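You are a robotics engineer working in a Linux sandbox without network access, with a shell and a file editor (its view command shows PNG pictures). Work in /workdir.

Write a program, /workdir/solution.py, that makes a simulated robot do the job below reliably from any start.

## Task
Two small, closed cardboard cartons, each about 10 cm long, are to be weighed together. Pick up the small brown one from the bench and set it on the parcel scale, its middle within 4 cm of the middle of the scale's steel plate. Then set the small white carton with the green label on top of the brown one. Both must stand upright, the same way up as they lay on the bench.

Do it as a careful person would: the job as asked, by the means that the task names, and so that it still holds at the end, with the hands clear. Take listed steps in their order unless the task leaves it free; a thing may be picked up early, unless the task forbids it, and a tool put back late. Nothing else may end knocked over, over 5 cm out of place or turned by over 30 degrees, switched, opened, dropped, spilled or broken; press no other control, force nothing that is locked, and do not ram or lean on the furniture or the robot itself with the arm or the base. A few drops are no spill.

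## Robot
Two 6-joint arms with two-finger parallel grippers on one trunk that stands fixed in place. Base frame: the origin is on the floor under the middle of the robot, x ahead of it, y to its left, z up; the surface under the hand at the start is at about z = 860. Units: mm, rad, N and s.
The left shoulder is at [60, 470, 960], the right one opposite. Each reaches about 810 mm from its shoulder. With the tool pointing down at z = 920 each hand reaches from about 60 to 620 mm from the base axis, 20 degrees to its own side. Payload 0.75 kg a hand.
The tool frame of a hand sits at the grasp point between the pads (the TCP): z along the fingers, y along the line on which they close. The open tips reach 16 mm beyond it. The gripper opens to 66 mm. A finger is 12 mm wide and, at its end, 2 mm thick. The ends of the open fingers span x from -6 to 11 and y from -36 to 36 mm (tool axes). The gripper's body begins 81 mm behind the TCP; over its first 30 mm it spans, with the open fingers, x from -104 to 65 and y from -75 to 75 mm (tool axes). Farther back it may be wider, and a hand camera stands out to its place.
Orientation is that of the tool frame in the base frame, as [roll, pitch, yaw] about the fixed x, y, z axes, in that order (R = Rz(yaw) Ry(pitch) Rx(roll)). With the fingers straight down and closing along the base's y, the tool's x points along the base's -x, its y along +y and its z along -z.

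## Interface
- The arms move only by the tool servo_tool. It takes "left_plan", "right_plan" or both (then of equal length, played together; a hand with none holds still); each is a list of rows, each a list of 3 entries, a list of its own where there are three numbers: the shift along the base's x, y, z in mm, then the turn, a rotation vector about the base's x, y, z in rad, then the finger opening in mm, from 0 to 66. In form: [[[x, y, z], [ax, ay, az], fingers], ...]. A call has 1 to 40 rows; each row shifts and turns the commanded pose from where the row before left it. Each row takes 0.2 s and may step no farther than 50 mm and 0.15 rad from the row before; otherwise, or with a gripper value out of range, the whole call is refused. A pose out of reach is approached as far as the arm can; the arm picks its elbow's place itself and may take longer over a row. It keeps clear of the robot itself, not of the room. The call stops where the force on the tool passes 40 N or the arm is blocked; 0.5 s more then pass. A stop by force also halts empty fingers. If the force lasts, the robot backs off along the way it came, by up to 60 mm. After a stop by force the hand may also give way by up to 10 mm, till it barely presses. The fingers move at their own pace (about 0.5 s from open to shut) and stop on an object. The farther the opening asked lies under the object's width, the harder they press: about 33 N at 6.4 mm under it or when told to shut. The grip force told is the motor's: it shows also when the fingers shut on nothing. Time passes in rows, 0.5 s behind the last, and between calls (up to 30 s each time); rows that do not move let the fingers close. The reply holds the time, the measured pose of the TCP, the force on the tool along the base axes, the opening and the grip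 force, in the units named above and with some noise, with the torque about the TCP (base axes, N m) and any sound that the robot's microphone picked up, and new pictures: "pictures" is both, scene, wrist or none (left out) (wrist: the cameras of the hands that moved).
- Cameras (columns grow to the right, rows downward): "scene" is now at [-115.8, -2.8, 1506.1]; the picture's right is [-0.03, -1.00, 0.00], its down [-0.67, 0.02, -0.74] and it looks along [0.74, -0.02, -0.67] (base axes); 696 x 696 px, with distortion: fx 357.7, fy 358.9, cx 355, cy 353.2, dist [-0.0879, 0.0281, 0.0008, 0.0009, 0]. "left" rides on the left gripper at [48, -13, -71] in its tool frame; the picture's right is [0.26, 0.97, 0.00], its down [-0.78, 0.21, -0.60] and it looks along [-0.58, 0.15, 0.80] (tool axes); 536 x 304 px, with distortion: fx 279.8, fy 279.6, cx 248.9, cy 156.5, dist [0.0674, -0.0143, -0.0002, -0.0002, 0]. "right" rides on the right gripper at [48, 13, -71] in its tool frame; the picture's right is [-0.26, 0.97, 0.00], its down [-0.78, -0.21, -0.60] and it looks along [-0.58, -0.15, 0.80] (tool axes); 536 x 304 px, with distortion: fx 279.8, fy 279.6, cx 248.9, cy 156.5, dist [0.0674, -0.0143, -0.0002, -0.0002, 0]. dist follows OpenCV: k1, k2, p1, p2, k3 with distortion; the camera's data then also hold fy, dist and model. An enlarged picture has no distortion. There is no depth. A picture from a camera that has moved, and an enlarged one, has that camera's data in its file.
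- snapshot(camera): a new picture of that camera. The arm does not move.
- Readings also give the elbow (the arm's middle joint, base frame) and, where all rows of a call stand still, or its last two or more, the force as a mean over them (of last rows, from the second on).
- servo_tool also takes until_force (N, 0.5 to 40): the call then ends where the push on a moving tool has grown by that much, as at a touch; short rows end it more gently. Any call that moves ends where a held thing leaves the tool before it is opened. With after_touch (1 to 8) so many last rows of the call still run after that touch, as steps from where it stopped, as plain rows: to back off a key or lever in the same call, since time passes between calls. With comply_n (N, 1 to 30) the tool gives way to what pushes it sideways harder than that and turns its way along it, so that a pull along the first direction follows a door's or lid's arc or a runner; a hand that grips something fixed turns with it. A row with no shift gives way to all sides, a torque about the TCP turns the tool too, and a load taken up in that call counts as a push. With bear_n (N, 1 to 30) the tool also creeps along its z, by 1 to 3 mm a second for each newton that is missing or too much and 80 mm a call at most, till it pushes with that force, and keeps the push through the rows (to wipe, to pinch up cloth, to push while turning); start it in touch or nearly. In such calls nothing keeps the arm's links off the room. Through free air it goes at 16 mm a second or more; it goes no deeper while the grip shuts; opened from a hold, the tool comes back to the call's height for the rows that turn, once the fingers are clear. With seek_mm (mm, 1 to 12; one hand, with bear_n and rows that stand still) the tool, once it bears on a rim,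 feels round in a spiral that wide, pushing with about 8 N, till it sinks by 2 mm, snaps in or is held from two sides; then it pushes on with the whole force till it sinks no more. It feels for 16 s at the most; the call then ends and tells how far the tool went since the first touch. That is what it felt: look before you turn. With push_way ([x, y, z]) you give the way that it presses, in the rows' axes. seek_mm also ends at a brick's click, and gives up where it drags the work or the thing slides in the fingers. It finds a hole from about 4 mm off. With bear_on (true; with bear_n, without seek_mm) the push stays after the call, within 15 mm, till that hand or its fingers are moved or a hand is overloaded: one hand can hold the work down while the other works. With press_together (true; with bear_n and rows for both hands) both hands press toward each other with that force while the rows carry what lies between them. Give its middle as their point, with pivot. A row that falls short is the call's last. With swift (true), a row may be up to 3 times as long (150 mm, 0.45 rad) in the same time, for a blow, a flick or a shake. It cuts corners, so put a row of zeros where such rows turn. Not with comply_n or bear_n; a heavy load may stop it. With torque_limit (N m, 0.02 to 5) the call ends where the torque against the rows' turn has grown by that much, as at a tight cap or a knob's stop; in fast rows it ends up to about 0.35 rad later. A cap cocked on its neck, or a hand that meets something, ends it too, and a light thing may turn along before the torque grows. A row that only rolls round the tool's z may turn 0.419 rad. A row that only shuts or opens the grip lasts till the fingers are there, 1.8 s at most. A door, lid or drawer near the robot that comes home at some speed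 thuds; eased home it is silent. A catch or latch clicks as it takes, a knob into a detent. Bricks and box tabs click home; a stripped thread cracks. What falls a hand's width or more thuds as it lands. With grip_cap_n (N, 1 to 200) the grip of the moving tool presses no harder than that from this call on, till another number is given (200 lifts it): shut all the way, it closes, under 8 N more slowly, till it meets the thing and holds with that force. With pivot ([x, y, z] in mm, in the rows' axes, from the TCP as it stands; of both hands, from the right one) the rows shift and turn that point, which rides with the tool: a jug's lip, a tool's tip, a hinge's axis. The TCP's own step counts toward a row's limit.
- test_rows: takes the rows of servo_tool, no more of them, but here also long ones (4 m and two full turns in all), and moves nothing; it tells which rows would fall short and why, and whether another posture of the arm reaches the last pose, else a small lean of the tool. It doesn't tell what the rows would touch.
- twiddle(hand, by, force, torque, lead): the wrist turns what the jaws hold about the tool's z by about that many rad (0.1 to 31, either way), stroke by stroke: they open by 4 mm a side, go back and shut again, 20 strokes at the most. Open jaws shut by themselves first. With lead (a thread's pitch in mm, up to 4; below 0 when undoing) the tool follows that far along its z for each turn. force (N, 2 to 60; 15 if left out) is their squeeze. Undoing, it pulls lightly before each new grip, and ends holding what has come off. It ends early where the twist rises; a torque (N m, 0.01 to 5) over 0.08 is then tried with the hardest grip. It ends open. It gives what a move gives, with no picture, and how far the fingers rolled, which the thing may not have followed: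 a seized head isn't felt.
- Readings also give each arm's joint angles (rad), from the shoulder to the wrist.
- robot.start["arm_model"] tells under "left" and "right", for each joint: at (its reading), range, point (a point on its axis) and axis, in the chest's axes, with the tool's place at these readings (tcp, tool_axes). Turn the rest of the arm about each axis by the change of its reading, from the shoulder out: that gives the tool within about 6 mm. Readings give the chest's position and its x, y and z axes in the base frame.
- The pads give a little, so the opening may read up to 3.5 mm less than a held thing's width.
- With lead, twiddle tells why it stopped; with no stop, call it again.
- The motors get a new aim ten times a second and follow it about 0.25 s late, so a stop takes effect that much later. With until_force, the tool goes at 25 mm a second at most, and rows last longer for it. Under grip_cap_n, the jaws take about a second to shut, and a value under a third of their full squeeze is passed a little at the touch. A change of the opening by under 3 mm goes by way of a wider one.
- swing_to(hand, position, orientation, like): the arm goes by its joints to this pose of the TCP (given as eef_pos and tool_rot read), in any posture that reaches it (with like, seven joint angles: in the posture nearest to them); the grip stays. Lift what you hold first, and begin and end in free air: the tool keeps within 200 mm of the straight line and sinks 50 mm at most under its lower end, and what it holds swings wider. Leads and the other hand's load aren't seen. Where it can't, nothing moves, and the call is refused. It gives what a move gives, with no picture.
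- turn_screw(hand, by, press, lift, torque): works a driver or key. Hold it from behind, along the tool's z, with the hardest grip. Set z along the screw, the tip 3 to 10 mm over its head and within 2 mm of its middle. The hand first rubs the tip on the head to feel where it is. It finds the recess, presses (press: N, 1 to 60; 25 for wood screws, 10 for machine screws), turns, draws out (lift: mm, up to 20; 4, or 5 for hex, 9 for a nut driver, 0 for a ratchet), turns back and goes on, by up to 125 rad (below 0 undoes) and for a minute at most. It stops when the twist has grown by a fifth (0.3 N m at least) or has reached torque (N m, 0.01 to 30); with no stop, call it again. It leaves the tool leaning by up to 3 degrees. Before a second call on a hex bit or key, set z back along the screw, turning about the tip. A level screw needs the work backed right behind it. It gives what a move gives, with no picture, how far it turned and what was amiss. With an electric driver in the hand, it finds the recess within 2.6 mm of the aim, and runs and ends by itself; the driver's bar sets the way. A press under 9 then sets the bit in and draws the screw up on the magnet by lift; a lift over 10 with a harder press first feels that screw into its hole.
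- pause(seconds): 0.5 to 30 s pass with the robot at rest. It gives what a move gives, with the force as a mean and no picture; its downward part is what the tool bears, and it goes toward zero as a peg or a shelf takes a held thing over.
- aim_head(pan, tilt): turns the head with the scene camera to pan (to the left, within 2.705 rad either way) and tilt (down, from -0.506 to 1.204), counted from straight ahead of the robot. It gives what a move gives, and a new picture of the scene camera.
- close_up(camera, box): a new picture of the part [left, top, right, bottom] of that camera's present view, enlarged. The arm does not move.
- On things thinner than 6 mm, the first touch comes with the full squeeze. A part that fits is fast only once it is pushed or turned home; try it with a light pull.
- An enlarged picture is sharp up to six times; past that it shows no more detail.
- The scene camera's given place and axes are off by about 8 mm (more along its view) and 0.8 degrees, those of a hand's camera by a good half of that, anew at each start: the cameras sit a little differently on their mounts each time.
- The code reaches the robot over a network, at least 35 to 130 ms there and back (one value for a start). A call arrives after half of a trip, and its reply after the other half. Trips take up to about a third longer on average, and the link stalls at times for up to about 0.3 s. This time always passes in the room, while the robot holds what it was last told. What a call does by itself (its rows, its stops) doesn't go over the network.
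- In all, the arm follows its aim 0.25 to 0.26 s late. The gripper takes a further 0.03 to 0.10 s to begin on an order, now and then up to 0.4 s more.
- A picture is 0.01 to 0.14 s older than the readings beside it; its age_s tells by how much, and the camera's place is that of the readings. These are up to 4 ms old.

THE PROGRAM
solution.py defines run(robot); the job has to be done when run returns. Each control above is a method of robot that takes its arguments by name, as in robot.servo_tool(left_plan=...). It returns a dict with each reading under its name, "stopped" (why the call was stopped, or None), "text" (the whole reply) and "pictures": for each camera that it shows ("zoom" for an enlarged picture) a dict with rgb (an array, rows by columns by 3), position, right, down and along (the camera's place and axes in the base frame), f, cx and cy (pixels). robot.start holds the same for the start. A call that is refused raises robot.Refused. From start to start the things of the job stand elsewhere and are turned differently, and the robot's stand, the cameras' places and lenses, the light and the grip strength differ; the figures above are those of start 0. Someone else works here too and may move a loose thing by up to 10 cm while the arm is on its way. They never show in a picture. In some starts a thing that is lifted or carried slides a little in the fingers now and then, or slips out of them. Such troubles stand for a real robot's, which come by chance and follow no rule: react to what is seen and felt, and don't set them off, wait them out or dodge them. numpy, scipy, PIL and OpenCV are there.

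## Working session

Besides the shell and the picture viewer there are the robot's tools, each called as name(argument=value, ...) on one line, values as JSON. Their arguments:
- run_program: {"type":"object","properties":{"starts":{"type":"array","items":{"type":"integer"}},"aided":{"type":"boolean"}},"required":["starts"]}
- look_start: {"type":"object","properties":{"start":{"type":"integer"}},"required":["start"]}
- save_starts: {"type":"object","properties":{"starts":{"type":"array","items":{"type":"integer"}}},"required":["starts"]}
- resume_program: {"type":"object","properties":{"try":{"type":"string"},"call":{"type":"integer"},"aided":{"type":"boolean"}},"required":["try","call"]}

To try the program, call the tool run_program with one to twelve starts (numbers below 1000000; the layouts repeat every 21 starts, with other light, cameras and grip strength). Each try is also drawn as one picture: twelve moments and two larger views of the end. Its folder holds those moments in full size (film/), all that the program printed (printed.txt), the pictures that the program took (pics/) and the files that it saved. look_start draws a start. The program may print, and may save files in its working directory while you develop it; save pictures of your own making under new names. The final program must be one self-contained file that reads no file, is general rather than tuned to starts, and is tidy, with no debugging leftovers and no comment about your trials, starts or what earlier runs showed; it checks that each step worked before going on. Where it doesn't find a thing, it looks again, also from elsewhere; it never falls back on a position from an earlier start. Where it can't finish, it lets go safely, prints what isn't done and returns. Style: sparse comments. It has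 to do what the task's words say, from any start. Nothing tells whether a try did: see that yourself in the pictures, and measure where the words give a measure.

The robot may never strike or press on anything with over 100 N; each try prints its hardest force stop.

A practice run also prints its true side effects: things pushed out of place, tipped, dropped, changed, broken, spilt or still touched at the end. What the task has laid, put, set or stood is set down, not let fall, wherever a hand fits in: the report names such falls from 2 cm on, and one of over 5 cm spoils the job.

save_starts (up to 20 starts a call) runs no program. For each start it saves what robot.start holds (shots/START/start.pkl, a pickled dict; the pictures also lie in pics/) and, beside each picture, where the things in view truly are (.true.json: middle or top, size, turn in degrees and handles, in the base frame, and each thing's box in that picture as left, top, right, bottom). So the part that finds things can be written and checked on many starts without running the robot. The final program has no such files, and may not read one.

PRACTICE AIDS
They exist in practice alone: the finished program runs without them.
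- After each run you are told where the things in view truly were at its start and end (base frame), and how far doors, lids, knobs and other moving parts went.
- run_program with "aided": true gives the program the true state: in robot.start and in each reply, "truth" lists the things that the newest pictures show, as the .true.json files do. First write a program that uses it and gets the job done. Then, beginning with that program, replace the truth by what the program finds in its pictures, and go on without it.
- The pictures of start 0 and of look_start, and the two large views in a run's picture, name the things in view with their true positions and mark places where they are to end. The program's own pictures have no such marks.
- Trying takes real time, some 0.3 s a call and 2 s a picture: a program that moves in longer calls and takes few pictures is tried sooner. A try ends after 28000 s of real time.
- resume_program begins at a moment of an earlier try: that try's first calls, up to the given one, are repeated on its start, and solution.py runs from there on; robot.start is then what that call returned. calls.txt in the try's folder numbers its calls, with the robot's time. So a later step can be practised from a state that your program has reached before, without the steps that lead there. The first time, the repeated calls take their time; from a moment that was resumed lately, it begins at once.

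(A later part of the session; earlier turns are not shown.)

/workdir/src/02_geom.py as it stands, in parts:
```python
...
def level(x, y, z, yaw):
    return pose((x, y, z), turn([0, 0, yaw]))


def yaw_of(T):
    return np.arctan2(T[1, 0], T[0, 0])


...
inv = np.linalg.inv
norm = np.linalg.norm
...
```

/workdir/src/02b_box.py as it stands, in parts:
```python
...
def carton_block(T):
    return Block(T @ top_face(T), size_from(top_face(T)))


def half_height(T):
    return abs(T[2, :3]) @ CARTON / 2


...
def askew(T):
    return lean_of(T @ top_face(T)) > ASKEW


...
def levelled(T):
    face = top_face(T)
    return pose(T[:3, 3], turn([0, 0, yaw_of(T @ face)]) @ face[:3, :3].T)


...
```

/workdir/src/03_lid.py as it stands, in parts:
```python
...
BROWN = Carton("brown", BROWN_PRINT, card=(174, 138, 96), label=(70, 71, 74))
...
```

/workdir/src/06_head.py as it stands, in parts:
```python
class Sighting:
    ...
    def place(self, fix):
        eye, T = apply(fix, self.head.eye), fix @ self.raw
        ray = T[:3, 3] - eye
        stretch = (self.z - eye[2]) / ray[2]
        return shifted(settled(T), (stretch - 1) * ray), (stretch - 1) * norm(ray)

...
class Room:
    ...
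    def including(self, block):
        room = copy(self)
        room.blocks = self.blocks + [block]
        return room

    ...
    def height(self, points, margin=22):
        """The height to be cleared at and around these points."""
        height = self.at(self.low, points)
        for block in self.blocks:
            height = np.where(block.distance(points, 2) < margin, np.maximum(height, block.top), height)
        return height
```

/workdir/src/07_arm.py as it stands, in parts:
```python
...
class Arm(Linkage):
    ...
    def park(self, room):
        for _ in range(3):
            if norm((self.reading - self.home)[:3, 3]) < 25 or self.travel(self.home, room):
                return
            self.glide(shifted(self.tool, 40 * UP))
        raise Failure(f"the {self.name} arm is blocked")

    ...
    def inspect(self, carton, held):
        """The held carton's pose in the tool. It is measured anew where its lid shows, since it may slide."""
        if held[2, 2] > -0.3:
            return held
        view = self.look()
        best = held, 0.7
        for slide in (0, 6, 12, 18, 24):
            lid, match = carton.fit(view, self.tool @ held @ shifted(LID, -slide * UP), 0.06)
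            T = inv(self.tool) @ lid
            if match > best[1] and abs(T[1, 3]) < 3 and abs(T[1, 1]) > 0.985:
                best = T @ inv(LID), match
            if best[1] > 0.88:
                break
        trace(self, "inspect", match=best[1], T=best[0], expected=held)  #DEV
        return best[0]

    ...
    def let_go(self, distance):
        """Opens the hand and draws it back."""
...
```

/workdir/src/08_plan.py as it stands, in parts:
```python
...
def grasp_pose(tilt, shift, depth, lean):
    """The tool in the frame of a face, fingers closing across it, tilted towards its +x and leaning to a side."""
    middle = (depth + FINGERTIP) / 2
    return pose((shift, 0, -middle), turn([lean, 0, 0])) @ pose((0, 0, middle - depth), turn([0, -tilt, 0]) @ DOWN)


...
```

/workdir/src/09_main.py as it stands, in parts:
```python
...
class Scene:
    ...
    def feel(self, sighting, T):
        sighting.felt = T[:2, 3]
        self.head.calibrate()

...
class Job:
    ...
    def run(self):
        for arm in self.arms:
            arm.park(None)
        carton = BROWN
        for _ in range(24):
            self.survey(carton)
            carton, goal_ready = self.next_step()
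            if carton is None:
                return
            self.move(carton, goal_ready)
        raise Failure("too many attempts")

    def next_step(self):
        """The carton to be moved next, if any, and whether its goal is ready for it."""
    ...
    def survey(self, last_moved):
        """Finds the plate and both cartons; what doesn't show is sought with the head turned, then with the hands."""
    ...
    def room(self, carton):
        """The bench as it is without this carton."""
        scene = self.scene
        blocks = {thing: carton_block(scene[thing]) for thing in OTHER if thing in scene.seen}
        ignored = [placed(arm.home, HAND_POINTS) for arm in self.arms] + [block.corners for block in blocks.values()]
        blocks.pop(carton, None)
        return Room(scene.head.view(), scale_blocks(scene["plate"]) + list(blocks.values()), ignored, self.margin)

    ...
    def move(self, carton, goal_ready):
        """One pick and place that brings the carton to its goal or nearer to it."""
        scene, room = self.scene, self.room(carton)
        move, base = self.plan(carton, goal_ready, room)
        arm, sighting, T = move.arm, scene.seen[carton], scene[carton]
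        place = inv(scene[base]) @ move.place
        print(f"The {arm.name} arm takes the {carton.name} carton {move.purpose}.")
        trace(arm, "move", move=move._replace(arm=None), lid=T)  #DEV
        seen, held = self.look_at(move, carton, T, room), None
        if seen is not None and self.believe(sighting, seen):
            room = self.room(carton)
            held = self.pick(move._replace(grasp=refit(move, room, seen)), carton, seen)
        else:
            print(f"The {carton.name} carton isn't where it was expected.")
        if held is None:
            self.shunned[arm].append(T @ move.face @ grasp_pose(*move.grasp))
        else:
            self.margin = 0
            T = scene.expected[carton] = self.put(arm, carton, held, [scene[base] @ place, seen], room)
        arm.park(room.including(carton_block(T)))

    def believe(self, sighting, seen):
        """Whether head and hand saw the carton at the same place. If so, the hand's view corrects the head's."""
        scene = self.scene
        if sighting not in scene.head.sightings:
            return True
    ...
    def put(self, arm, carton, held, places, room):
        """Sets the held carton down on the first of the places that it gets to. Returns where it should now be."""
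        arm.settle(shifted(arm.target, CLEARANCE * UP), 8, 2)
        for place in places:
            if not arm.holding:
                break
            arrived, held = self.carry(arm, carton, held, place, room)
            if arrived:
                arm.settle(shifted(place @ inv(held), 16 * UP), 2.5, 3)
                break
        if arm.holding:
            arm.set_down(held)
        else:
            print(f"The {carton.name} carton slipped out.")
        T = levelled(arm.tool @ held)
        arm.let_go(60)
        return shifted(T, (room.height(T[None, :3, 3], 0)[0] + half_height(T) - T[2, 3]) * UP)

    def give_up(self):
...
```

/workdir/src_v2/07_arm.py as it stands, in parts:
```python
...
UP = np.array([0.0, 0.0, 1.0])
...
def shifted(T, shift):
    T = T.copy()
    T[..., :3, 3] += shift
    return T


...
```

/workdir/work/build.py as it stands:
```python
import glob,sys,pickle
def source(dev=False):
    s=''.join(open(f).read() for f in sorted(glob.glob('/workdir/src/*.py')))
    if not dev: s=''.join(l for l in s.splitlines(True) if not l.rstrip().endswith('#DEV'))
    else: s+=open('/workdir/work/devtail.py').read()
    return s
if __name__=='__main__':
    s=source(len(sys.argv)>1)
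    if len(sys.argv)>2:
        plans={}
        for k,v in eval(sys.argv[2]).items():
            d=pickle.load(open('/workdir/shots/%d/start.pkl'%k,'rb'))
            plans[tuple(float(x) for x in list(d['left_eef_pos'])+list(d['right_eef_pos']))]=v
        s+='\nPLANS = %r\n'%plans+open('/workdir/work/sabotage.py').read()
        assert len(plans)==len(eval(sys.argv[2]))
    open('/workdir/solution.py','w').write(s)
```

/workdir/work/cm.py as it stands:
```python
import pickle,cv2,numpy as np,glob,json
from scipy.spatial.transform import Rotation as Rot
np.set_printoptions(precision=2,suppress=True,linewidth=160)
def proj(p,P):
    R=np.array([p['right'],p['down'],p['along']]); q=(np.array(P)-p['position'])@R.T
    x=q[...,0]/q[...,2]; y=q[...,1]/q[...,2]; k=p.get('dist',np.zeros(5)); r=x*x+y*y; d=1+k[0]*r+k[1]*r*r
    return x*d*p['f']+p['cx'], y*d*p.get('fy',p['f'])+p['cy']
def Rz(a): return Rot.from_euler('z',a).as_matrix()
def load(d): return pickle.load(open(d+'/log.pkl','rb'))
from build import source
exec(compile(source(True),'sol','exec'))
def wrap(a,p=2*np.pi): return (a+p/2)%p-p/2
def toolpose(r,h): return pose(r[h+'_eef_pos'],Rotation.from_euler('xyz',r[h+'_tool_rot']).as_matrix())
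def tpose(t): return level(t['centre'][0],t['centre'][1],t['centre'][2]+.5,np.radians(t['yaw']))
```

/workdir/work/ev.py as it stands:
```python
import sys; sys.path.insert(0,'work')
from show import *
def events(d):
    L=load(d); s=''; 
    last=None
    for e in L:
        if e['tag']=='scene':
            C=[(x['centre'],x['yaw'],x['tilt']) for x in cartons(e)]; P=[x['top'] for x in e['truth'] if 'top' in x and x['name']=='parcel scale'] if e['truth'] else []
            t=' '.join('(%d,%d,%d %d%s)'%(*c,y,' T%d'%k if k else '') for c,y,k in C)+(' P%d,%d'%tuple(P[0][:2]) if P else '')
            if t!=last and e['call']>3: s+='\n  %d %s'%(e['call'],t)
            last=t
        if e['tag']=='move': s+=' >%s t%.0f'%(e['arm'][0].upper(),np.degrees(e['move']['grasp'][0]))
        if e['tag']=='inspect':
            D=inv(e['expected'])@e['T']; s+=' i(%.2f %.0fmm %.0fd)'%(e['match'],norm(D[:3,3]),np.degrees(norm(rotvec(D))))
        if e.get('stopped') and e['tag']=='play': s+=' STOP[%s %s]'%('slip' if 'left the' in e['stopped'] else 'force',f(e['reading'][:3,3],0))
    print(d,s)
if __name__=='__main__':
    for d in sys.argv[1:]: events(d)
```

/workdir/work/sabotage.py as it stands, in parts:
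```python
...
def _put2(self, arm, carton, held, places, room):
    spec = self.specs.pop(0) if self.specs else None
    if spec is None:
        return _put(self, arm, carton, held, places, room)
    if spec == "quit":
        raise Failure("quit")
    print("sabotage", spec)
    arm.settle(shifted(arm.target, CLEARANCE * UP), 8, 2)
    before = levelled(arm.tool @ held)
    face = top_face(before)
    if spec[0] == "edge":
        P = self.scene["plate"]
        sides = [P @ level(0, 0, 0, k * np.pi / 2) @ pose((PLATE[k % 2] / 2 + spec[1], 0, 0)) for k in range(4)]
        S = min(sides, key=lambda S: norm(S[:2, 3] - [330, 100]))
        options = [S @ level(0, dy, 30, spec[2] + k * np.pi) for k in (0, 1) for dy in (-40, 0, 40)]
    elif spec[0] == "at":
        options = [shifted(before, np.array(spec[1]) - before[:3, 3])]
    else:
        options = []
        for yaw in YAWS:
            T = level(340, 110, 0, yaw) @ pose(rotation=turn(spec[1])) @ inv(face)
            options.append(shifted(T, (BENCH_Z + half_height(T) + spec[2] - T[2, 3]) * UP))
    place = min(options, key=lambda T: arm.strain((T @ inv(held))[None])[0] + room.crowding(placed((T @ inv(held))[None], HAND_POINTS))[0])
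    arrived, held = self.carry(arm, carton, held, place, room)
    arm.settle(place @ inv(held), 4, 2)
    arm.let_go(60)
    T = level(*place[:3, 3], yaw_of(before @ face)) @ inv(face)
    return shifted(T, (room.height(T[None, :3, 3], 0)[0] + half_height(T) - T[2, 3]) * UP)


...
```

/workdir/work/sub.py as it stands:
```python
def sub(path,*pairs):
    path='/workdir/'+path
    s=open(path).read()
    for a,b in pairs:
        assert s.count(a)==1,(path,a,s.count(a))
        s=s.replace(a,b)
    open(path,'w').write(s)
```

run_program(starts=[8,10], aided=true)

```text
start 8: the program ran to its end; ended at 225 s after 148 calls; force stops 0; side effects: none; picture: runs/013_start8/film.png
truly, at the start (base frame, mm): spares carton middle [295.0, 217.0, 882.0], turned 38.0 degrees; parcel scale top [466.0, -94.0, 916.0], turned -90.0 degrees; spares carton middle [571.0, 104.0, 882.0], turned 6.0 degrees; tare key middle [297.0, -183.0, 900.0], slid to -0.0 (shut 0.0, open 2.0); parcel scale middle [433.0, -94.0, 888.0], turned -90.0 degrees; label drawer middle [379.0, -40.0, 723.0], slid to 0.0 (shut 0.0, open 360.0); tape measure middle [352.0, -400.0, 893.0], turned -90.0 degrees; front carton flap middle [714.0, 300.0, 1038.0], turned to 112.0 degrees (shut 0.0, open 112.0)
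truly, at the end (base frame, mm): spares carton middle [478.0, -98.0, 938.0], turned -61.0 degrees; parcel scale top [466.0, -94.0, 916.0], turned -90.0 degrees; spares carton middle [488.0, -95.0, 983.0], turned -58.0 degrees; tape measure middle [352.0, -400.0, 893.0], turned -90.0 degrees; tare key middle [297.0, -183.0, 900.0], slid to -0.0 (shut 0.0, open 2.0); tape drawer middle [378.0, -520.0, 723.0], slid to 0.0 (shut 0.0, open 360.0); packing slip middle [580.0, -460.0, 860.0]; marker pen middle [540.0, -730.0, 869.0], turned -75.0 degrees
truly, parts that move: tare key slides from 0 (shut) to 2 (open) mm: -0 at the start, -0 to -0 on the way, -0 at the end; label drawer slides from 0 (shut) to 360 (open) mm: 0 at the start, 0 to 0 on the way, 0 at the end; front carton flap turns from 0 (shut) to 112 (open) degrees: 112 at the start, 112 to 112 on the way, 112 at the end; tape drawer slides from 0 (shut) to 360 (open) mm: 0 at the start, 0 to 0 on the way, 0 at the end; right carton flap turns from 0 (shut) to 112 (open) degrees: 112 at the start, 112 to 112 on the way, 112 at the end; back carton flap turns from 0 (shut) to 112 (open) degrees: 112 at the start, 112 to 112 on the way, 112 at the end; left carton flap turns from 0 (shut) to 112 (open) degrees: 112 at the start, 112 to 112 on the way, 112 at the end
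The left arm takes the brown carton to its goal.
The left arm takes the white carton to a free spot.
The left arm takes the white carton to its goal.
Done: the white carton stands on the brown one, on the scale.
cpu 41 calls 148

start 10: the program ran to its end; ended at 254 s after 181 calls; force stops 0; side effects: none; picture: runs/013_start10/film.png
truly, at the start (base frame, mm): spares carton middle [327.0, 252.0, 882.0], turned -5.0 degrees; parcel scale top [485.0, -161.0, 916.0], turned -170.0 degrees; spares carton middle [492.0, 127.0, 882.0], turned -19.0 degrees; tare key middle [368.0, -10.0, 900.0], slid to -0.0 (shut 0.0, open 2.0); parcel scale middle [479.0, -129.0, 888.0], turned -170.0 degrees; label drawer middle [429.0, 10.0, 723.0], slid to 0.0 (shut 0.0, open 360.0); tape measure middle [273.0, -350.0, 893.0], turned -90.0 degrees; front carton flap middle [764.0, 350.0, 1038.0], turned to 112.0 degrees (shut 0.0, open 112.0)
truly, at the end (base frame, mm): spares carton middle [493.0, -157.0, 938.0], turned 9.0 degrees; spares carton middle [502.0, -154.0, 983.0], turned -169.0 degrees; tape measure middle [273.0, -350.0, 893.0], turned -90.0 degrees; tape drawer middle [428.0, -470.0, 723.0], slid to 0.0 (shut 0.0, open 360.0)
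truly, parts that move: tare key slides from 0 (shut) to 2 (open) mm: -0 at the start, -0 to -0 on the way, -0 at the end; label drawer slides from 0 (shut) to 360 (open) mm: 0 at the start, 0 to 0 on the way, 0 at the end; front carton flap turns from 0 (shut) to 112 (open) degrees: 112 at the start, 112 to 112 on the way, 112 at the end; tape drawer slides from 0 (shut) to 360 (open) mm: 0 at the start, 0 to 0 on the way, 0 at the end; right carton flap turns from 0 (shut) to 112 (open) degrees: 112 at the start, 112 to 112 on the way, 112 at the end
The left arm takes the brown carton to a free spot.
The right arm takes the brown carton to its goal.
The left arm takes the white carton to a free spot.
The right arm takes the white carton to its goal.
Done: the white carton stands on the brown one, on the scale.
cpu 45 calls 181
```

```bash
cd /workdir && python work/show.py runs/013_start8 found,move,plate,inspect,blocked | cut -c1-200; python work/show.py runs/013_start10 found,move,plate | cut -c1-200
```

```text
5 plate [477 -77 869] [1.00 0.96 0.00 1.00]
7 found brown m1.00 [320 238 882] up[0.01 -0.01 1.00] err[25 21 0] raw[16 16 12] 0.9
9 found white m1.00 [607 120 882] up[-0.00 -0.01 1.00] err[36 16 0] raw[5 11 28] 0.8
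9 move left c7.0 t50 s-10 d18 l0.0 from[308 223 882] to[487 -89 938] -60
25 inspect m0.70 d[0.0 0.0 0.0] rot[0.0 -0.0 0.0] y0.0 [([295.0, 217.0, 882.0], 38.0, 0), ([571.0, 104.0, 882.0], 6.0, 0)]
28 inspect m0.70 d[0.0 0.0 0.0] rot[0.0 -0.0 0.0] y0.0 [([372.0, 129.0, 944.0], 14.0, 1), ([571.0, 104.0, 882.0], 6.0, 0)]
30 inspect m0.70 d[0.0 0.0 0.0] rot[0.0 -0.0 0.0] y0.0 [([432.0, 36.0, 964.0], -12.0, 1), ([571.0, 104.0, 882.0], 6.0, 0)]
32 inspect m0.70 d[0.0 0.0 0.0] rot[0.0 -0.0 0.0] y0.0 [([468.0, -53.0, 960.0], -41.0, 2), ([571.0, 104.0, 882.0], 6.0, 0)]
34 inspect m0.70 d[0.0 0.0 0.0] rot[0.0 -0.0 0.0] y0.0 [([475.0, -97.0, 961.0], -62.0, 2), ([571.0, 104.0, 882.0], 6.0, 0)]
52 plate [480 -100 913] [0.58 1.00 1.00 0.71]
53 found brown m1.00 [489 -100 938] up[-0.01 0.01 1.00] err[11 -3 0] raw[-14 1 24] 2.2
54 found white m1.00 [569 103 882] up[-0.04 -0.02 1.00] err[-2 -1 0] raw[-16 -3 13] 0.6
54 move left c24.8 t-30 s0 d4 l0.1 from[568 103 882] to[320 150 882] -120
68 inspect m0.97 d[0.9 -0.4 0.7] rot[4.0 -0.5 0.5] y0.4 [([478.0, -97.0, 938.0], -61.0, 0), ([571.0, 106.0, 882.0], 7.0, 0)]
71 inspect m0.97 d[-0.1 0.8 -0.6] rot[2.1 0.1 -0.0] y-0.5 [([478.0, -97.0, 938.0], -61.0, 0), ([562.0, 143.0, 914.0], 22.0, 3)]
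73 inspect m0.98 d[-0.1 0.7 -0.5] rot[1.7 0.1 -0.0] y-1.2 [([478.0, -97.0, 938.0], -61.0, 0), ([531.0, 202.0, 925.0], 51.0, 4)]
75 inspect m0.97 d[0.1 0.2 -0.2] rot[0.6 -0.1 0.2] y-1.4 [([478.0, -97.0, 938.0], -61.0, 0), ([479.0, 245.0, 924.0], 81.0, 6)]
77 inspect m0.95 d[0.1 0.4 -0.5] rot[0.9 -0.3 0.1] y-1.9 [([478.0, -97.0, 938.0], -61.0, 0), ([422.0, 263.0, 923.0], 110.0, 7)]
79 inspect m0.94 d[0.3 0.1 -0.2] rot[0.3 -0.6 0.3] y-2.0 [([478.0, -97.0, 938.0], -61.0, 0), ([368.0, 257.0, 920.0], 140.0, 8)]
81 inspect m0.70 d[0.0 -0.0 -0.0] rot[0.0 0.0 0.0] y-2.0 [([478.0, -97.0, 938.0], -61.0, 0), ([329.0, 232.0, 921.0], 169.0, 8)]
83 inspect m0.96 d[-1.0 0.2 0.3] rot[0.3 1.8 -1.0] y-2.1 [([478.0, -97.0, 938.0], -61.0, 0), ([309.0, 196.0, 917.0], -163.0, 7)]
85 inspect m0.97 d[0.3 -0.3 0.2] rot[-0.8 -0.4 0.3] y-1.7 [([478.0, -97.0, 938.0], -61.0, 0), ([313.0, 165.0, 914.0], -134.0, 6)]
87 inspect m0.98 d[-0.2 0.2 -0.2] rot[0.4 0.5 -0.0] y-1.9 [([478.0, -97.0, 938.0], -61.0, 0), ([324.0, 150.0, 915.0], -120.0, 6)]
104 plate [482 -97 907] [0.71 1.00 1.00 0.96]
105 found white m1.00 [326 145 882] up[0.06 0.03 1.00] err[1 -3 -0] raw[-8 -6 13] -0.9
106 found brown m1.00 [485 -96 938] up[-0.02 0.02 1.00] err[7 1 0] raw[-10 4 16] 2.1
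106 move left c6.6 t50 s-10 d18 l0.0 from[326 145 882] to[485 -96 984] -59
122 inspect m0.70 d[-0.0 0.0 -0.0] rot[0.0 0.0 -0.0] y0.0 [([478.0, -97.0, 938.0], -61.0, 0), ([324.0, 148.0, 883.0], -121.0, 0)]
125 inspect m0.70 d[-0.0 0.0 -0.0] rot[0.0 0.0 -0.0] y0.0 [([478.0, -97.0, 938.0], -61.0, 0), ([370.0, 85.0, 972.0], -108.0, 1)]
127 inspect m0.70 d[-0.0 0.0 -0.0] rot[0.0 0.0 -0.0] y0.0 [([478.0, -97.0, 938.0], -61.0, 0), ([428.0, -3.0, 1015.0], -88.0, 1)]
129 inspect m0.70 d[-0.0 0.0 -0.0] rot[0.0 0.0 -0.0] y0.0 [([478.0, -97.0, 938.0], -61.0, 0), ([484.0, -99.0, 1014.0], -59.0, 1)]
146 plate [483 -95 904] [0.75 1.00 1.00 0.50]
147 found white m1.00 [495 -91 984] up[-0.01 0.01 1.00] err[7 4 0] raw[-3 6 9] 1.2
5 plate [496 -147 897] [0.96 1.00 0.62 0.50]
7 found brown m1.00 [345 269 883] up[-0.02 0.03 1.00] err[18 17 0] raw[0 7 23] 1.0
9 found white m1.00 [508 132 882] up[-0.02 0.02 1.00] err[16 5 0] raw[-4 1 20] 1.1
9 move left c9.0 t0 s0 d18 l0.0 from[331 241 883] to[350 90 882] 60
49 plate [497 -161 914] [1.00 1.00 0.79 0.96]
50 found brown m1.00 [352 96 882] up[-0.00 -0.01 1.00] err[4 -1 0] raw[8 -0 -5] 1.0
51 found white m1.00 [494 128 882] up[-0.02 0.01 1.00] err[2 1 0] raw[-14 -3 17] 1.4
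51 move right c2.5 t25 s-10 d18 l0.0 from[352 96 882] to[495 -161 938] 10
94 plate [495 -163 914] [0.92 1.00 0.58 0.62]
95 found brown m1.00 [502 -157 938] up[0.01 -0.02 1.00] err[9 -0 0] raw[10 -0 -1] 1.1
96 found white m1.00 [492 126 882] up[-0.02 0.01 1.00] err[0 -1 0] raw[-15 -4 16] 1.2
96 move left c8.3 t10 s0 d18 l0.0 from[493 126 882] to[350 120 882] -105
136 plate [493 -163 914] [1.00 1.00 0.58 0.83]
137 found white m1.00 [353 115 882] up[0.04 0.05 1.00] err[1 -3 0] raw[-1 -3 2] -1.2
138 found brown m1.00 [501 -157 938] up[0.01 -0.02 1.00] err[8 -0 0] raw[9 -1 -1] 1.1
138 move right c3.4 t35 s10 d18 l0.0 from[353 115 882] to[501 -157 984] -170
179 plate [495 -164 912] [0.62 1.00 0.58 0.88]
180 found white m1.00 [508 -155 984] up[0.02 0.03 1.00] err[6 -1 0] raw[-9 3 13] 0.0
```

View /workdir/runs/013_start8/film.png

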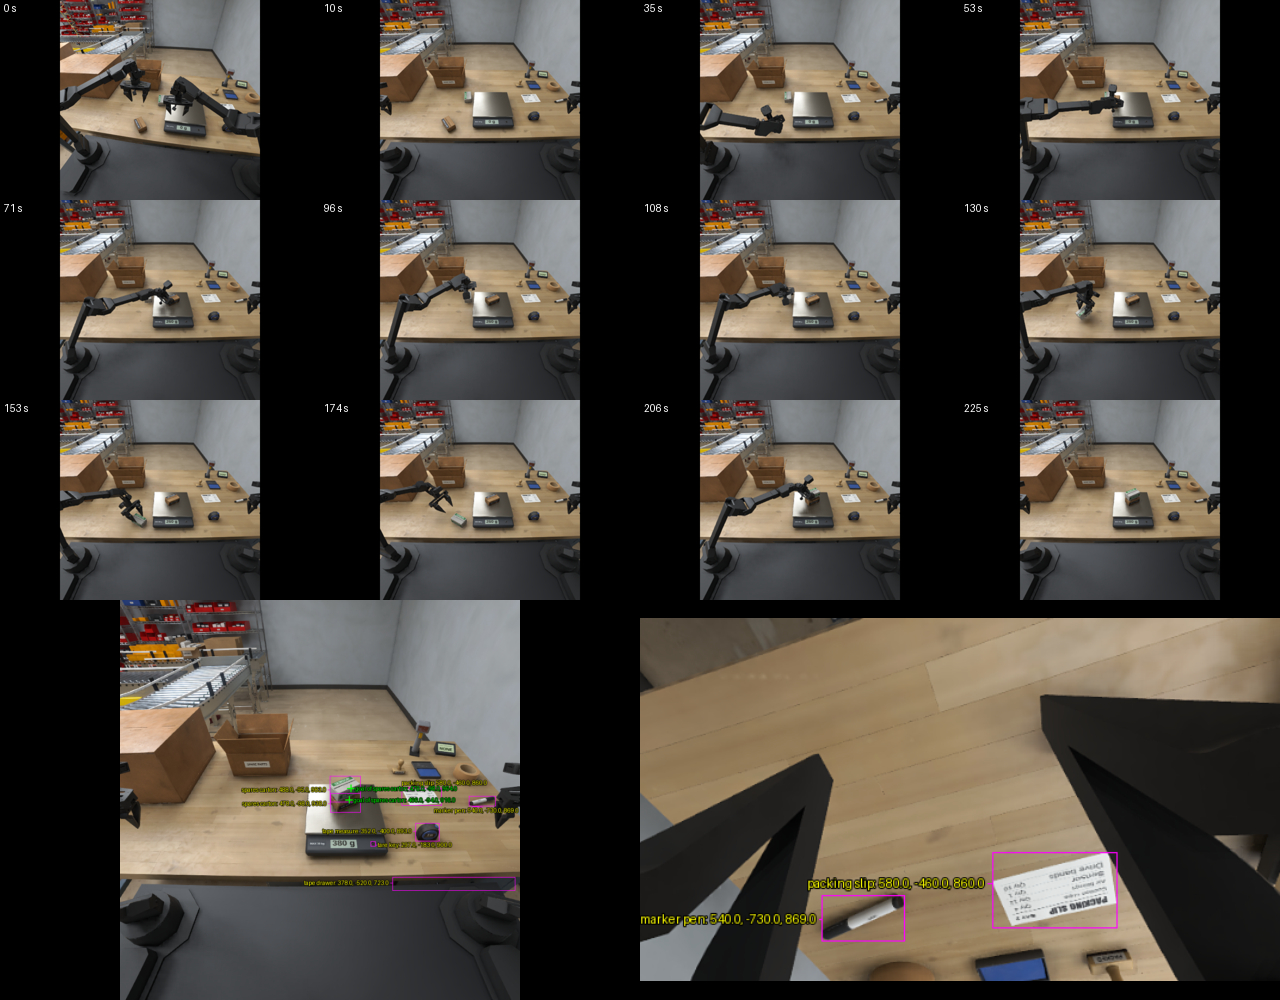

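```bash
cd /workdir && python - <<'EOF'
import sys; sys.path.insert(0,'work')
from sub import sub
sub('src/07_arm.py',("abs(T[1, 3]) < 3 and abs(T[1, 1]) > 0.985","abs(T[1, 3]) < 4 and abs(T[1, 1]) > 0.97"))
sub('src/09_main.py',
('''        carton = BROWN
        for _ in range(24):
            self.survey(carton)
            carton, goal_ready = self.next_step()
            if carton is None:
                return
            self.move(carton, goal_ready)
        raise''','''        self.survey(BROWN)
        for _ in range(24):
            carton, goal_ready = self.next_step()
            if carton is None:
                return
            landed = self.move(carton, goal_ready)
            self.survey(carton)
            if landed is not None and norm((landed - self.scene[carton])[:3, 3]) < 20:
                self.scene.feel(self.scene.seen[carton], landed)
        raise'''),
('''        """One pick and place that brings the carton to its goal or nearer to it."""''','''        """One pick and place towards the carton's goal. Returns its pose if it was set down flat."""'''),
('''            self.shunned[arm].append(T @ move.face @ grasp_pose(*move.grasp))
        else:
            self.margin = 0
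            T = scene.expected[carton] = self.put(arm, carton, held, [scene[base] @ place, seen], room)
        arm.park(room.including(carton_block(T)))
''','''            self.shunned[arm].append(T @ move.face @ grasp_pose(*move.grasp))
            arm.park(room.including(carton_block(T)))
            return None
        self.margin = 0
        T, set_down = self.put(arm, carton, held, [scene[base] @ place, seen], room)
        flat = levelled(T)
        scene.expected[carton] = shifted(flat, (room.height(T[None, :3, 3], 0)[0] + half_height(flat) - T[2, 3]) * UP)
        arm.park(room.including(carton_block(scene.expected[carton])))
        return T if set_down and not askew(T) else None
'''),
('''        """Sets the held carton down on the first of the places that it gets to. Returns where it should now be."""''',
'''        """Sets the held carton down on the first of the places that it gets to.

        Returns where it left the hand, and whether that was meant."""'''),
('''        if arm.holding:
            arm.set_down(held)
        else:
            print(f"The {carton.name} carton slipped out.")
        T = levelled(arm.tool @ held)
        arm.let_go(60)
        return shifted(T, (room.height(T[None, :3, 3], 0)[0] + half_height(T) - T[2, 3]) * UP)
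''','''        if arm.holding:
            arm.set_down(held)
        T, set_down = arm.tool @ held, arm.holding
        if not set_down:
            print(f"The {carton.name} carton slipped out.")
        arm.let_go(60)
        return T, set_down
'''))
sub('work/sabotage.py',('''    T = level(*place[:3, 3], yaw_of(before @ face)) @ inv(face)
    return shifted(T, (room.height(T[None, :3, 3], 0)[0] + half_height(T) - T[2, 3]) * UP)
''','''    return level(*place[:3, 3], yaw_of(place @ face)) @ inv(face), False
'''))
EOF
python work/build.py dev "{4:[('r',[1.2,0,0],8),None,'quit'],7:[('r',[-1.2,0,0],8),None,'quit'],0:[('r',[0,1.35,0],4),None,'quit'],10:[('r',[1.2,0,0],8),('r',[1.1,0,0],8),None,None,'quit']}"
```

```text
(no output)
```

run_program(starts=[4,7,0,10], aided=true)

```text
start 4: the program ran to its end; ended at 319 s after 172 calls; force stops 0; side effects: none; picture: runs/014_start4/film.png
truly, at the start (base frame, mm): spares carton middle [312.0, 224.0, 882.0], turned 140.0 degrees; parcel scale top [440.0, -188.0, 916.0], turned 88.0 degrees; spares carton middle [434.0, 115.0, 882.0], turned 115.0 degrees; parcel scale middle [472.0, -189.0, 888.0], turned 88.0 degrees; front carton flap middle [714.0, 300.0, 1038.0], turned to 112.0 degrees (shut 0.0, open 112.0); label drawer middle [379.0, -40.0, 723.0], slid to 0.0 (shut 0.0, open 360.0); tape measure middle [295.0, -400.0, 893.0], turned -90.0 degrees; tare key middle [611.0, -104.0, 900.0], slid to -0.0 (shut 0.0, open 2.0)
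truly, at the end (base frame, mm): spares carton middle [302.0, 208.0, 882.0], turned 67.0 degrees; parcel scale top [440.0, -188.0, 916.0], turned 88.0 degrees; spares carton middle [434.0, 115.0, 882.0], turned 115.0 degrees; tape measure middle [295.0, -400.0, 893.0], turned -90.0 degrees; label drawer middle [379.0, -40.0, 723.0], slid to 0.0 (shut 0.0, open 360.0); tape drawer middle [379.0, -520.0, 723.0], slid to 0.0 (shut 0.0, open 360.0); packing slip middle [580.0, -460.0, 860.0]; front carton flap middle [714.0, 300.0, 1038.0], turned to 112.0 degrees (shut 0.0, open 112.0); marker pen middle [540.0, -730.0, 869.0], turned -75.0 degrees; parcel scale middle [472.0, -189.0, 888.0], turned 88.0 degrees
truly, parts that move: front carton flap turns from 0 (shut) to 112 (open) degrees: 112 at the start, 112 to 112 on the way, 112 at the end; label drawer slides from 0 (shut) to 360 (open) mm: 0 at the start, 0 to 0 on the way, 0 at the end; tare key slides from 0 (shut) to 2 (open) mm: -0 at the start, -0 to -0 on the way, -0 at the end; tape drawer slides from 0 (shut) to 360 (open) mm: 0 at the start, 0 to 0 on the way, 0 at the end
SABOTAGE [('r', [1.2, 0, 0], 8), None, 'quit']
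The left arm takes the brown carton to a free spot.
sabotage ('r', [1.2, 0, 0], 8)
The left arm takes the brown carton to roll it over.
The brown carton isn't where it was expected.
The left arm takes the brown carton to roll it over.
The left arm takes the brown carton to a free spot.
Not done: the brown carton isn't on the scale, nor the white one on top of it (quit).
cpu 187 calls 172

start 7: the program ran to its end; ended at 436 s after 177 calls; force stops 1, the hardest at 40 N; side effects: spares was dropped, not set down; spares carton was let fall 6 cm into its place; picture: runs/014_start7/film.png
truly, at the start (base frame, mm): spares carton middle [347.0, 74.0, 882.0], turned 161.0 degrees; parcel scale top [457.0, -196.0, 916.0], turned 83.0 degrees; spares carton middle [529.0, 177.0, 882.0], turned 153.0 degrees; parcel scale middle [489.0, -200.0, 888.0], turned 83.0 degrees; label drawer middle [379.0, -90.0, 723.0], slid to 0.0 (shut 0.0, open 360.0); tape measure middle [368.0, -450.0, 893.0], turned -90.0 degrees; tare key middle [635.0, -126.0, 900.0], slid to -0.0 (shut 0.0, open 2.0)
truly, at the end (base frame, mm): spares carton middle [412.0, 90.0, 882.0], turned 43.0 degrees; parcel scale top [457.0, -196.0, 916.0], turned 83.0 degrees; spares carton middle [529.0, 177.0, 882.0], turned 153.0 degrees; tape measure middle [368.0, -450.0, 893.0], turned -90.0 degrees; front carton flap middle [714.0, 250.0, 1038.0], turned to 112.0 degrees (shut 0.0, open 112.0); tape drawer middle [379.0, -570.0, 723.0], slid to 0.0 (shut 0.0, open 360.0); packing slip middle [580.0, -510.0, 860.0]; left carton flap middle [830.0, 401.0, 1031.0], turned to 112.0 degrees (shut 0.0, open 112.0)
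truly, parts that move: label drawer slides from 0 (shut) to 360 (open) mm: 0 at the start, 0 to 0 on the way, 0 at the end; tare key slides from 0 (shut) to 2 (open) mm: -0 at the start, -0 to -0 on the way, -0 at the end; tape drawer slides from 0 (shut) to 360 (open) mm: 0 at the start, 0 to 0 on the way, 0 at the end; front carton flap turns from 0 (shut) to 112 (open) degrees: 112 at the start, 112 to 112 on the way, 112 at the end; right carton flap turns from 0 (shut) to 112 (open) degrees: 112 at the start, 112 to 112 on the way, 112 at the end; left carton flap turns from 0 (shut) to 112 (open) degrees: 112 at the start, 112 to 112 on the way, 112 at the end
SABOTAGE [('r', [-1.2, 0, 0], 8), None, 'quit']
The left arm takes the brown carton to a free spot.
sabotage ('r', [-1.2, 0, 0], 8)
The left arm stopped in row 9 (left hand): the force on the tool passed its limit at 40 N (the readings are from after the stop); the commanded pose is now the measured one
The left arm stopped in row 8 (left hand): the arm was blocked (forearm on something outside); the commanded pose is now the measured one
The left arm stopped in row 3 (left hand): the arm was blocked; the commanded pose is now the measured one
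The left arm stopped in row 3 (left hand): the arm was blocked; the commanded pose is now the measured one
Not done: the brown carton isn't on the scale, nor the white one on top of it (I can't find the white carton).
cpu 336 calls 177

start 0: the program ran to its end; ended at 275 s after 153 calls; force stops 0; side effects: none; picture: runs/014_start0/film.png
truly, at the start (base frame, mm): spares carton middle [302.0, 240.0, 882.0], turned 68.0 degrees; parcel scale top [396.0, -200.0, 916.0], turned -179.0 degrees; spares carton middle [503.0, 133.0, 882.0], turned 111.0 degrees; tare key middle [302.0, -34.0, 900.0], slid to -0.0 (shut 0.0, open 2.0); parcel scale middle [395.0, -168.0, 888.0], turned -179.0 degrees; label drawer middle [379.0, -40.0, 723.0], slid to 0.0 (shut 0.0, open 360.0); tape measure middle [239.0, -400.0, 893.0], turned -90.0 degrees; front carton flap middle [714.0, 300.0, 1038.0], turned to 112.0 degrees (shut 0.0, open 112.0)
truly, at the end (base frame, mm): spares carton middle [337.0, 141.0, 882.0], turned -97.0 degrees; parcel scale top [396.0, -200.0, 916.0], turned -179.0 degrees; spares carton middle [503.0, 133.0, 882.0], turned 111.0 degrees; tare key middle [302.0, -34.0, 900.0], slid to -0.0 (shut 0.0, open 2.0); label drawer middle [379.0, -40.0, 723.0], slid to 0.0 (shut 0.0, open 360.0); parcel scale middle [395.0, -168.0, 888.0], turned -179.0 degrees; front carton flap middle [714.0, 300.0, 1038.0], turned to 112.0 degrees (shut 0.0, open 112.0)
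truly, parts that move: tare key slides from 0 (shut) to 2 (open) mm: -0 at the start, -0 to -0 on the way, -0 at the end; label drawer slides from 0 (shut) to 360 (open) mm: 0 at the start, 0 to 0 on the way, 0 at the end; front carton flap turns from 0 (shut) to 112 (open) degrees: 112 at the start, 112 to 112 on the way, 112 at the end; tape drawer slides from 0 (shut) to 360 (open) mm: 0 at the start, 0 to 0 on the way, 0 at the end
SABOTAGE [('r', [0, 1.35, 0], 4), None, 'quit']
The left arm takes the brown carton to a free spot.
The hand's camera lost the brown carton.
The right arm takes the brown carton to its goal.
sabotage ('r', [0, 1.35, 0], 4)
The left arm takes the brown carton to roll it over.
The right arm takes the brown carton to its goal.
Not done: the brown carton isn't on the scale, nor the white one on top of it (quit).
cpu 122 calls 153

start 10: the program ran to its end; ended at 329 s after 214 calls; force stops 0; side effects: none; picture: runs/014_start10/film.png
truly, at the start (base frame, mm): spares carton middle [327.0, 252.0, 882.0], turned -5.0 degrees; parcel scale top [485.0, -161.0, 916.0], turned -170.0 degrees; spares carton middle [492.0, 127.0, 882.0], turned -19.0 degrees; tare key middle [368.0, -10.0, 900.0], slid to -0.0 (shut 0.0, open 2.0); parcel scale middle [479.0, -129.0, 888.0], turned -170.0 degrees; label drawer middle [429.0, 10.0, 723.0], slid to 0.0 (shut 0.0, open 360.0); tape measure middle [273.0, -350.0, 893.0], turned -90.0 degrees; front carton flap middle [764.0, 350.0, 1038.0], turned to 112.0 degrees (shut 0.0, open 112.0)
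truly, at the end (base frame, mm): spares carton middle [492.0, -156.0, 938.0], turned -171.0 degrees; spares carton middle [388.0, 121.0, 882.0], turned 59.0 degrees; tare key middle [368.0, -10.0, 900.0], slid to -0.0 (shut 0.0, open 2.0); label drawer middle [429.0, 10.0, 723.0], slid to 0.0 (shut 0.0, open 360.0); parcel scale middle [479.0, -129.0, 888.0], turned -170.0 degrees
truly, parts that move: tare key slides from 0 (shut) to 2 (open) mm: -0 at the start, -0 to -0 on the way, -0 at the end; label drawer slides from 0 (shut) to 360 (open) mm: 0 at the start, 0 to 0 on the way, 0 at the end; front carton flap turns from 0 (shut) to 112 (open) degrees: 112 at the start, 112 to 112 on the way, 112 at the end; tape drawer slides from 0 (shut) to 360 (open) mm: 0 at the start, 0 to 0 on the way, 0 at the end; right carton flap turns from 0 (shut) to 112 (open) degrees: 112 at the start, 112 to 112 on the way, 112 at the end
SABOTAGE [('r', [1.2, 0, 0], 8), ('r', [1.1, 0, 0], 8), None, None, 'quit']
The left arm takes the brown carton to a free spot.
The brown carton isn't where it was expected.
The left arm takes the brown carton to a free spot.
sabotage ('r', [1.2, 0, 0], 8)
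The right arm takes the brown carton to its goal.
sabotage ('r', [1.1, 0, 0], 8)
The right arm takes the brown carton to its goal.
The left arm takes the white carton to a free spot.
The right arm takes the white carton to its goal.
Not done: the white carton doesn't stand on the brown one (quit).
cpu 74 calls 214
```

```bash
cd /workdir; python work/show.py runs/014_start4 found,move,outline,behind,sight,miss,blocked,lid | cut -c1-160 | head -70; python work/ev.py runs/014_start4 runs/014_start7 runs/014_start0 runs/014_start10
```

```text
7 lid brown m0.99 [320 229 919]
7 behind [0.89 0.48 0.36 0.33] 0
7 found brown m1.00 [330 233 882] up[-0.02 -0.00 1.00] err[18 9 0] raw[8 4 13] -0.4
9 lid white m0.99 [441 113 918]
9 behind [0.81 0.56 0.47 0.42] 0
9 found white m1.00 [453 116 882] up[-0.01 -0.04 1.00] err[19 1 -0] raw[8 -2 12] 0.3
9 move left c5.1 t0 s0 d18 l0.0 from[323 221 882] to[320 60 882] 75
11 sight m0.99 d[-17.6 -0.2 0.5] rot[-3.6 2.2 3.4] true[312 224 882]
13 sight m0.99 d[0.8 -0.3 1.4] rot[0.1 0.1 0.3] true[312 224 882]
13 miss [1.1 -2.0 2.0] c30
15 sight m0.99 d[0.3 0.3 0.3] rot[0.1 0.0 0.1] true[312 224 882]
15 miss [0.3 -1.1 0.8] c18
17 sight m0.99 d[-0.0 -0.3 -0.2] rot[0.2 -0.2 0.1] true[312 224 882]
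17 miss [0.8 -0.2 0.7] c8
44 lid brown m0.00 [335 90 906]
46 lid brown m0.00 [757 170 906]
47 lid brown m0.00 [578 -96 962]
48 lid brown m0.00 [589 -149 906]
49 lid brown m0.00 [524 -135 962]
50 lid brown m0.00 [515 -141 962]
51 lid brown m0.00 [788 172 906]
52 lid brown m0.00 [502 -140 962]
54 lid brown m0.00 [722 -476 906]
55 lid brown m0.00 [769 -527 906]
56 lid brown m0.43 [724 -606 904]
57 lid brown m0.00 [385 -353 906]
58 lid brown m0.00 [339 -321 962]
59 lid brown m0.00 [764 171 906]
60 lid brown m0.00 [831 -527 906]
62 lid brown m0.00 [483 -36 882]
63 lid brown m0.00 [449 -35 882]
64 lid brown m0.00 [443 182 882]
65 lid brown m0.00 [467 -37 882]
66 lid brown m0.00 [445 180 882]
67 lid brown m0.00 [434 -31 882]
68 lid brown m0.00 [481 -36 882]
69 lid brown m0.00 [375 -29 882]
69 outline brown m0.90 [345 122 866] up[-0.02 1.00 -0.03] err[16 5 -25] raw[16 5 -25] -1.3
70 found brown m1.00 [327 117 890] up[-0.02 1.00 -0.03] err[-2 0 -0] raw[16 5 -25] -1.3
71 lid white m0.99 [429 114 914]
71 behind [0.74 0.61 0.38 0.42] 0
71 found white m1.00 [438 116 882] up[-0.01 -0.03 1.00] err[4 1 0] raw[-4 -1 8] 0.6
71 move left c1.8 t0 s0 d18 l0.0 from[327 118 890] to[320 90 896] 105
73 sight m0.97 d[-31.8 44.5 -20.1] rot[0.7 0.2 -0.2] true[287 155 890]
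77 lid brown m0.00 [334 140 890]
79 lid brown m0.00 [757 170 906]
80 lid brown m0.00 [578 -96 962]
81 lid brown m0.00 [585 -149 906]
82 lid brown m0.00 [521 -135 962]
83 lid brown m0.00 [513 -140 962]
84 lid brown m0.00 [788 172 906]
85 lid brown m0.00 [604 -44 906]
87 lid brown m0.00 [719 -475 906]
88 lid brown m0.00 [769 -527 906]
89 lid brown m0.42 [723 -605 904]
90 lid brown m0.00 [267 121 906]
91 lid brown m0.00 [385 -353 906]
92 lid brown m0.00 [339 -321 962]
93 lid brown m0.00 [764 171 906]
95 lid brown m0.00 [479 -35 890]
96 lid brown m0.00 [438 -33 890]
97 lid brown m0.00 [402 -88 890]
98 lid brown m0.00 [458 -36 890]
99 lid brown m0.00 [415 -29 890]
100 lid brown m0.00 [395 -30 890]
101 lid brown m0.00 [499 -38 890]
102 lid brown m0.00 [460 -37 890]
102 outline brown m0.90 [292 159 882] up[-0.04 1.00 -0.05] err[5 4 -8] raw[5 4 -8] -1.0
103 found brown m1.00 [287 157 890] up[-0.04 1.00 -0.05] err[-0 2 -0] raw[5 4 -8] -1.0
104 lid white m0.99 [429 114 915]
runs/014_start4  >L t0 i(0.97 1mm 1d) i(0.93 0mm 0d) i(0.90 0mm 0d) i(0.91 0mm 0d)
  42 (329,117,890 166 T90) (434,115,882 115) P440,-188 >L t0
  75 (287,155,890 166 T90) (434,115,882 115) P440,-188 >L t0
  143 (299,212,882 68) (434,115,882 115) P440,-188 >L t0 i(0.95 0mm 1d)
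runs/014_start7  >L t0 i(0.98 1mm 0d) i(0.98 1mm 0d) i(0.98 0mm 0d) i(0.98 0mm 0d) i(0.98 0mm 0d) i(0.98 0mm 1d)
  48 (412,90,882 43) (529,177,882 153) P457,-196 STOP[force [403 128 958]] STOP[force [369 317 977]] STOP[force [347 346 980]] STOP[force [332 361 985]]
runs/014_start0  >L t0
  22 (271,174,882 66) (503,133,882 111) P396,-200 >R t40 i(0.78 0mm 0d) i(0.82 1mm 1d) i(0.85 1mm 1d) i(0.80 0mm 0d) i(0.85 1mm 1d) i(0.70 0mm 0d) i(0.70 0mm 0d)
  68 (350,116,910 46 T90) (503,133,882 111) P396,-200 >L t0
  124 (335,137,882 -96) (503,133,882 111) P396,-200 >R t40 i(0.70 0mm 0d)
runs/014_start10  >L t0
  13 (305,200,882 -6) (492,127,882 -19) P485,-161 >L t0 i(0.95 1mm 0d) i(0.89 1mm 1d) i(0.79 1mm 1d) i(0.81 0mm 1d) i(0.95 1mm 1d) i(0.93 0mm 0d)
  61 (378,84,882 -124) (492,127,882 -19) P485,-161 >R t30 i(0.81 4mm 2d) i(0.70 0mm 0d) i(0.70 0mm 0d) i(0.70 0mm 0d)
  96 (386,108,882 -90) (492,127,882 -19) P485,-161 >R t35 i(0.70 0mm 0d) i(0.70 0mm 0d) i(0.70 0mm 0d) i(0.70 0mm 0d)
  141 (492,-156,938 -171) (492,127,882 -19) >L t10 i(0.94 2mm 1d) i(0.91 1mm 0d) i(0.85 1mm 1d) i(0.89 1mm 0d)
  185 (492,-156,938 -171) (384,118,882 59) >R t40 i(0.70 0mm 0d)
```

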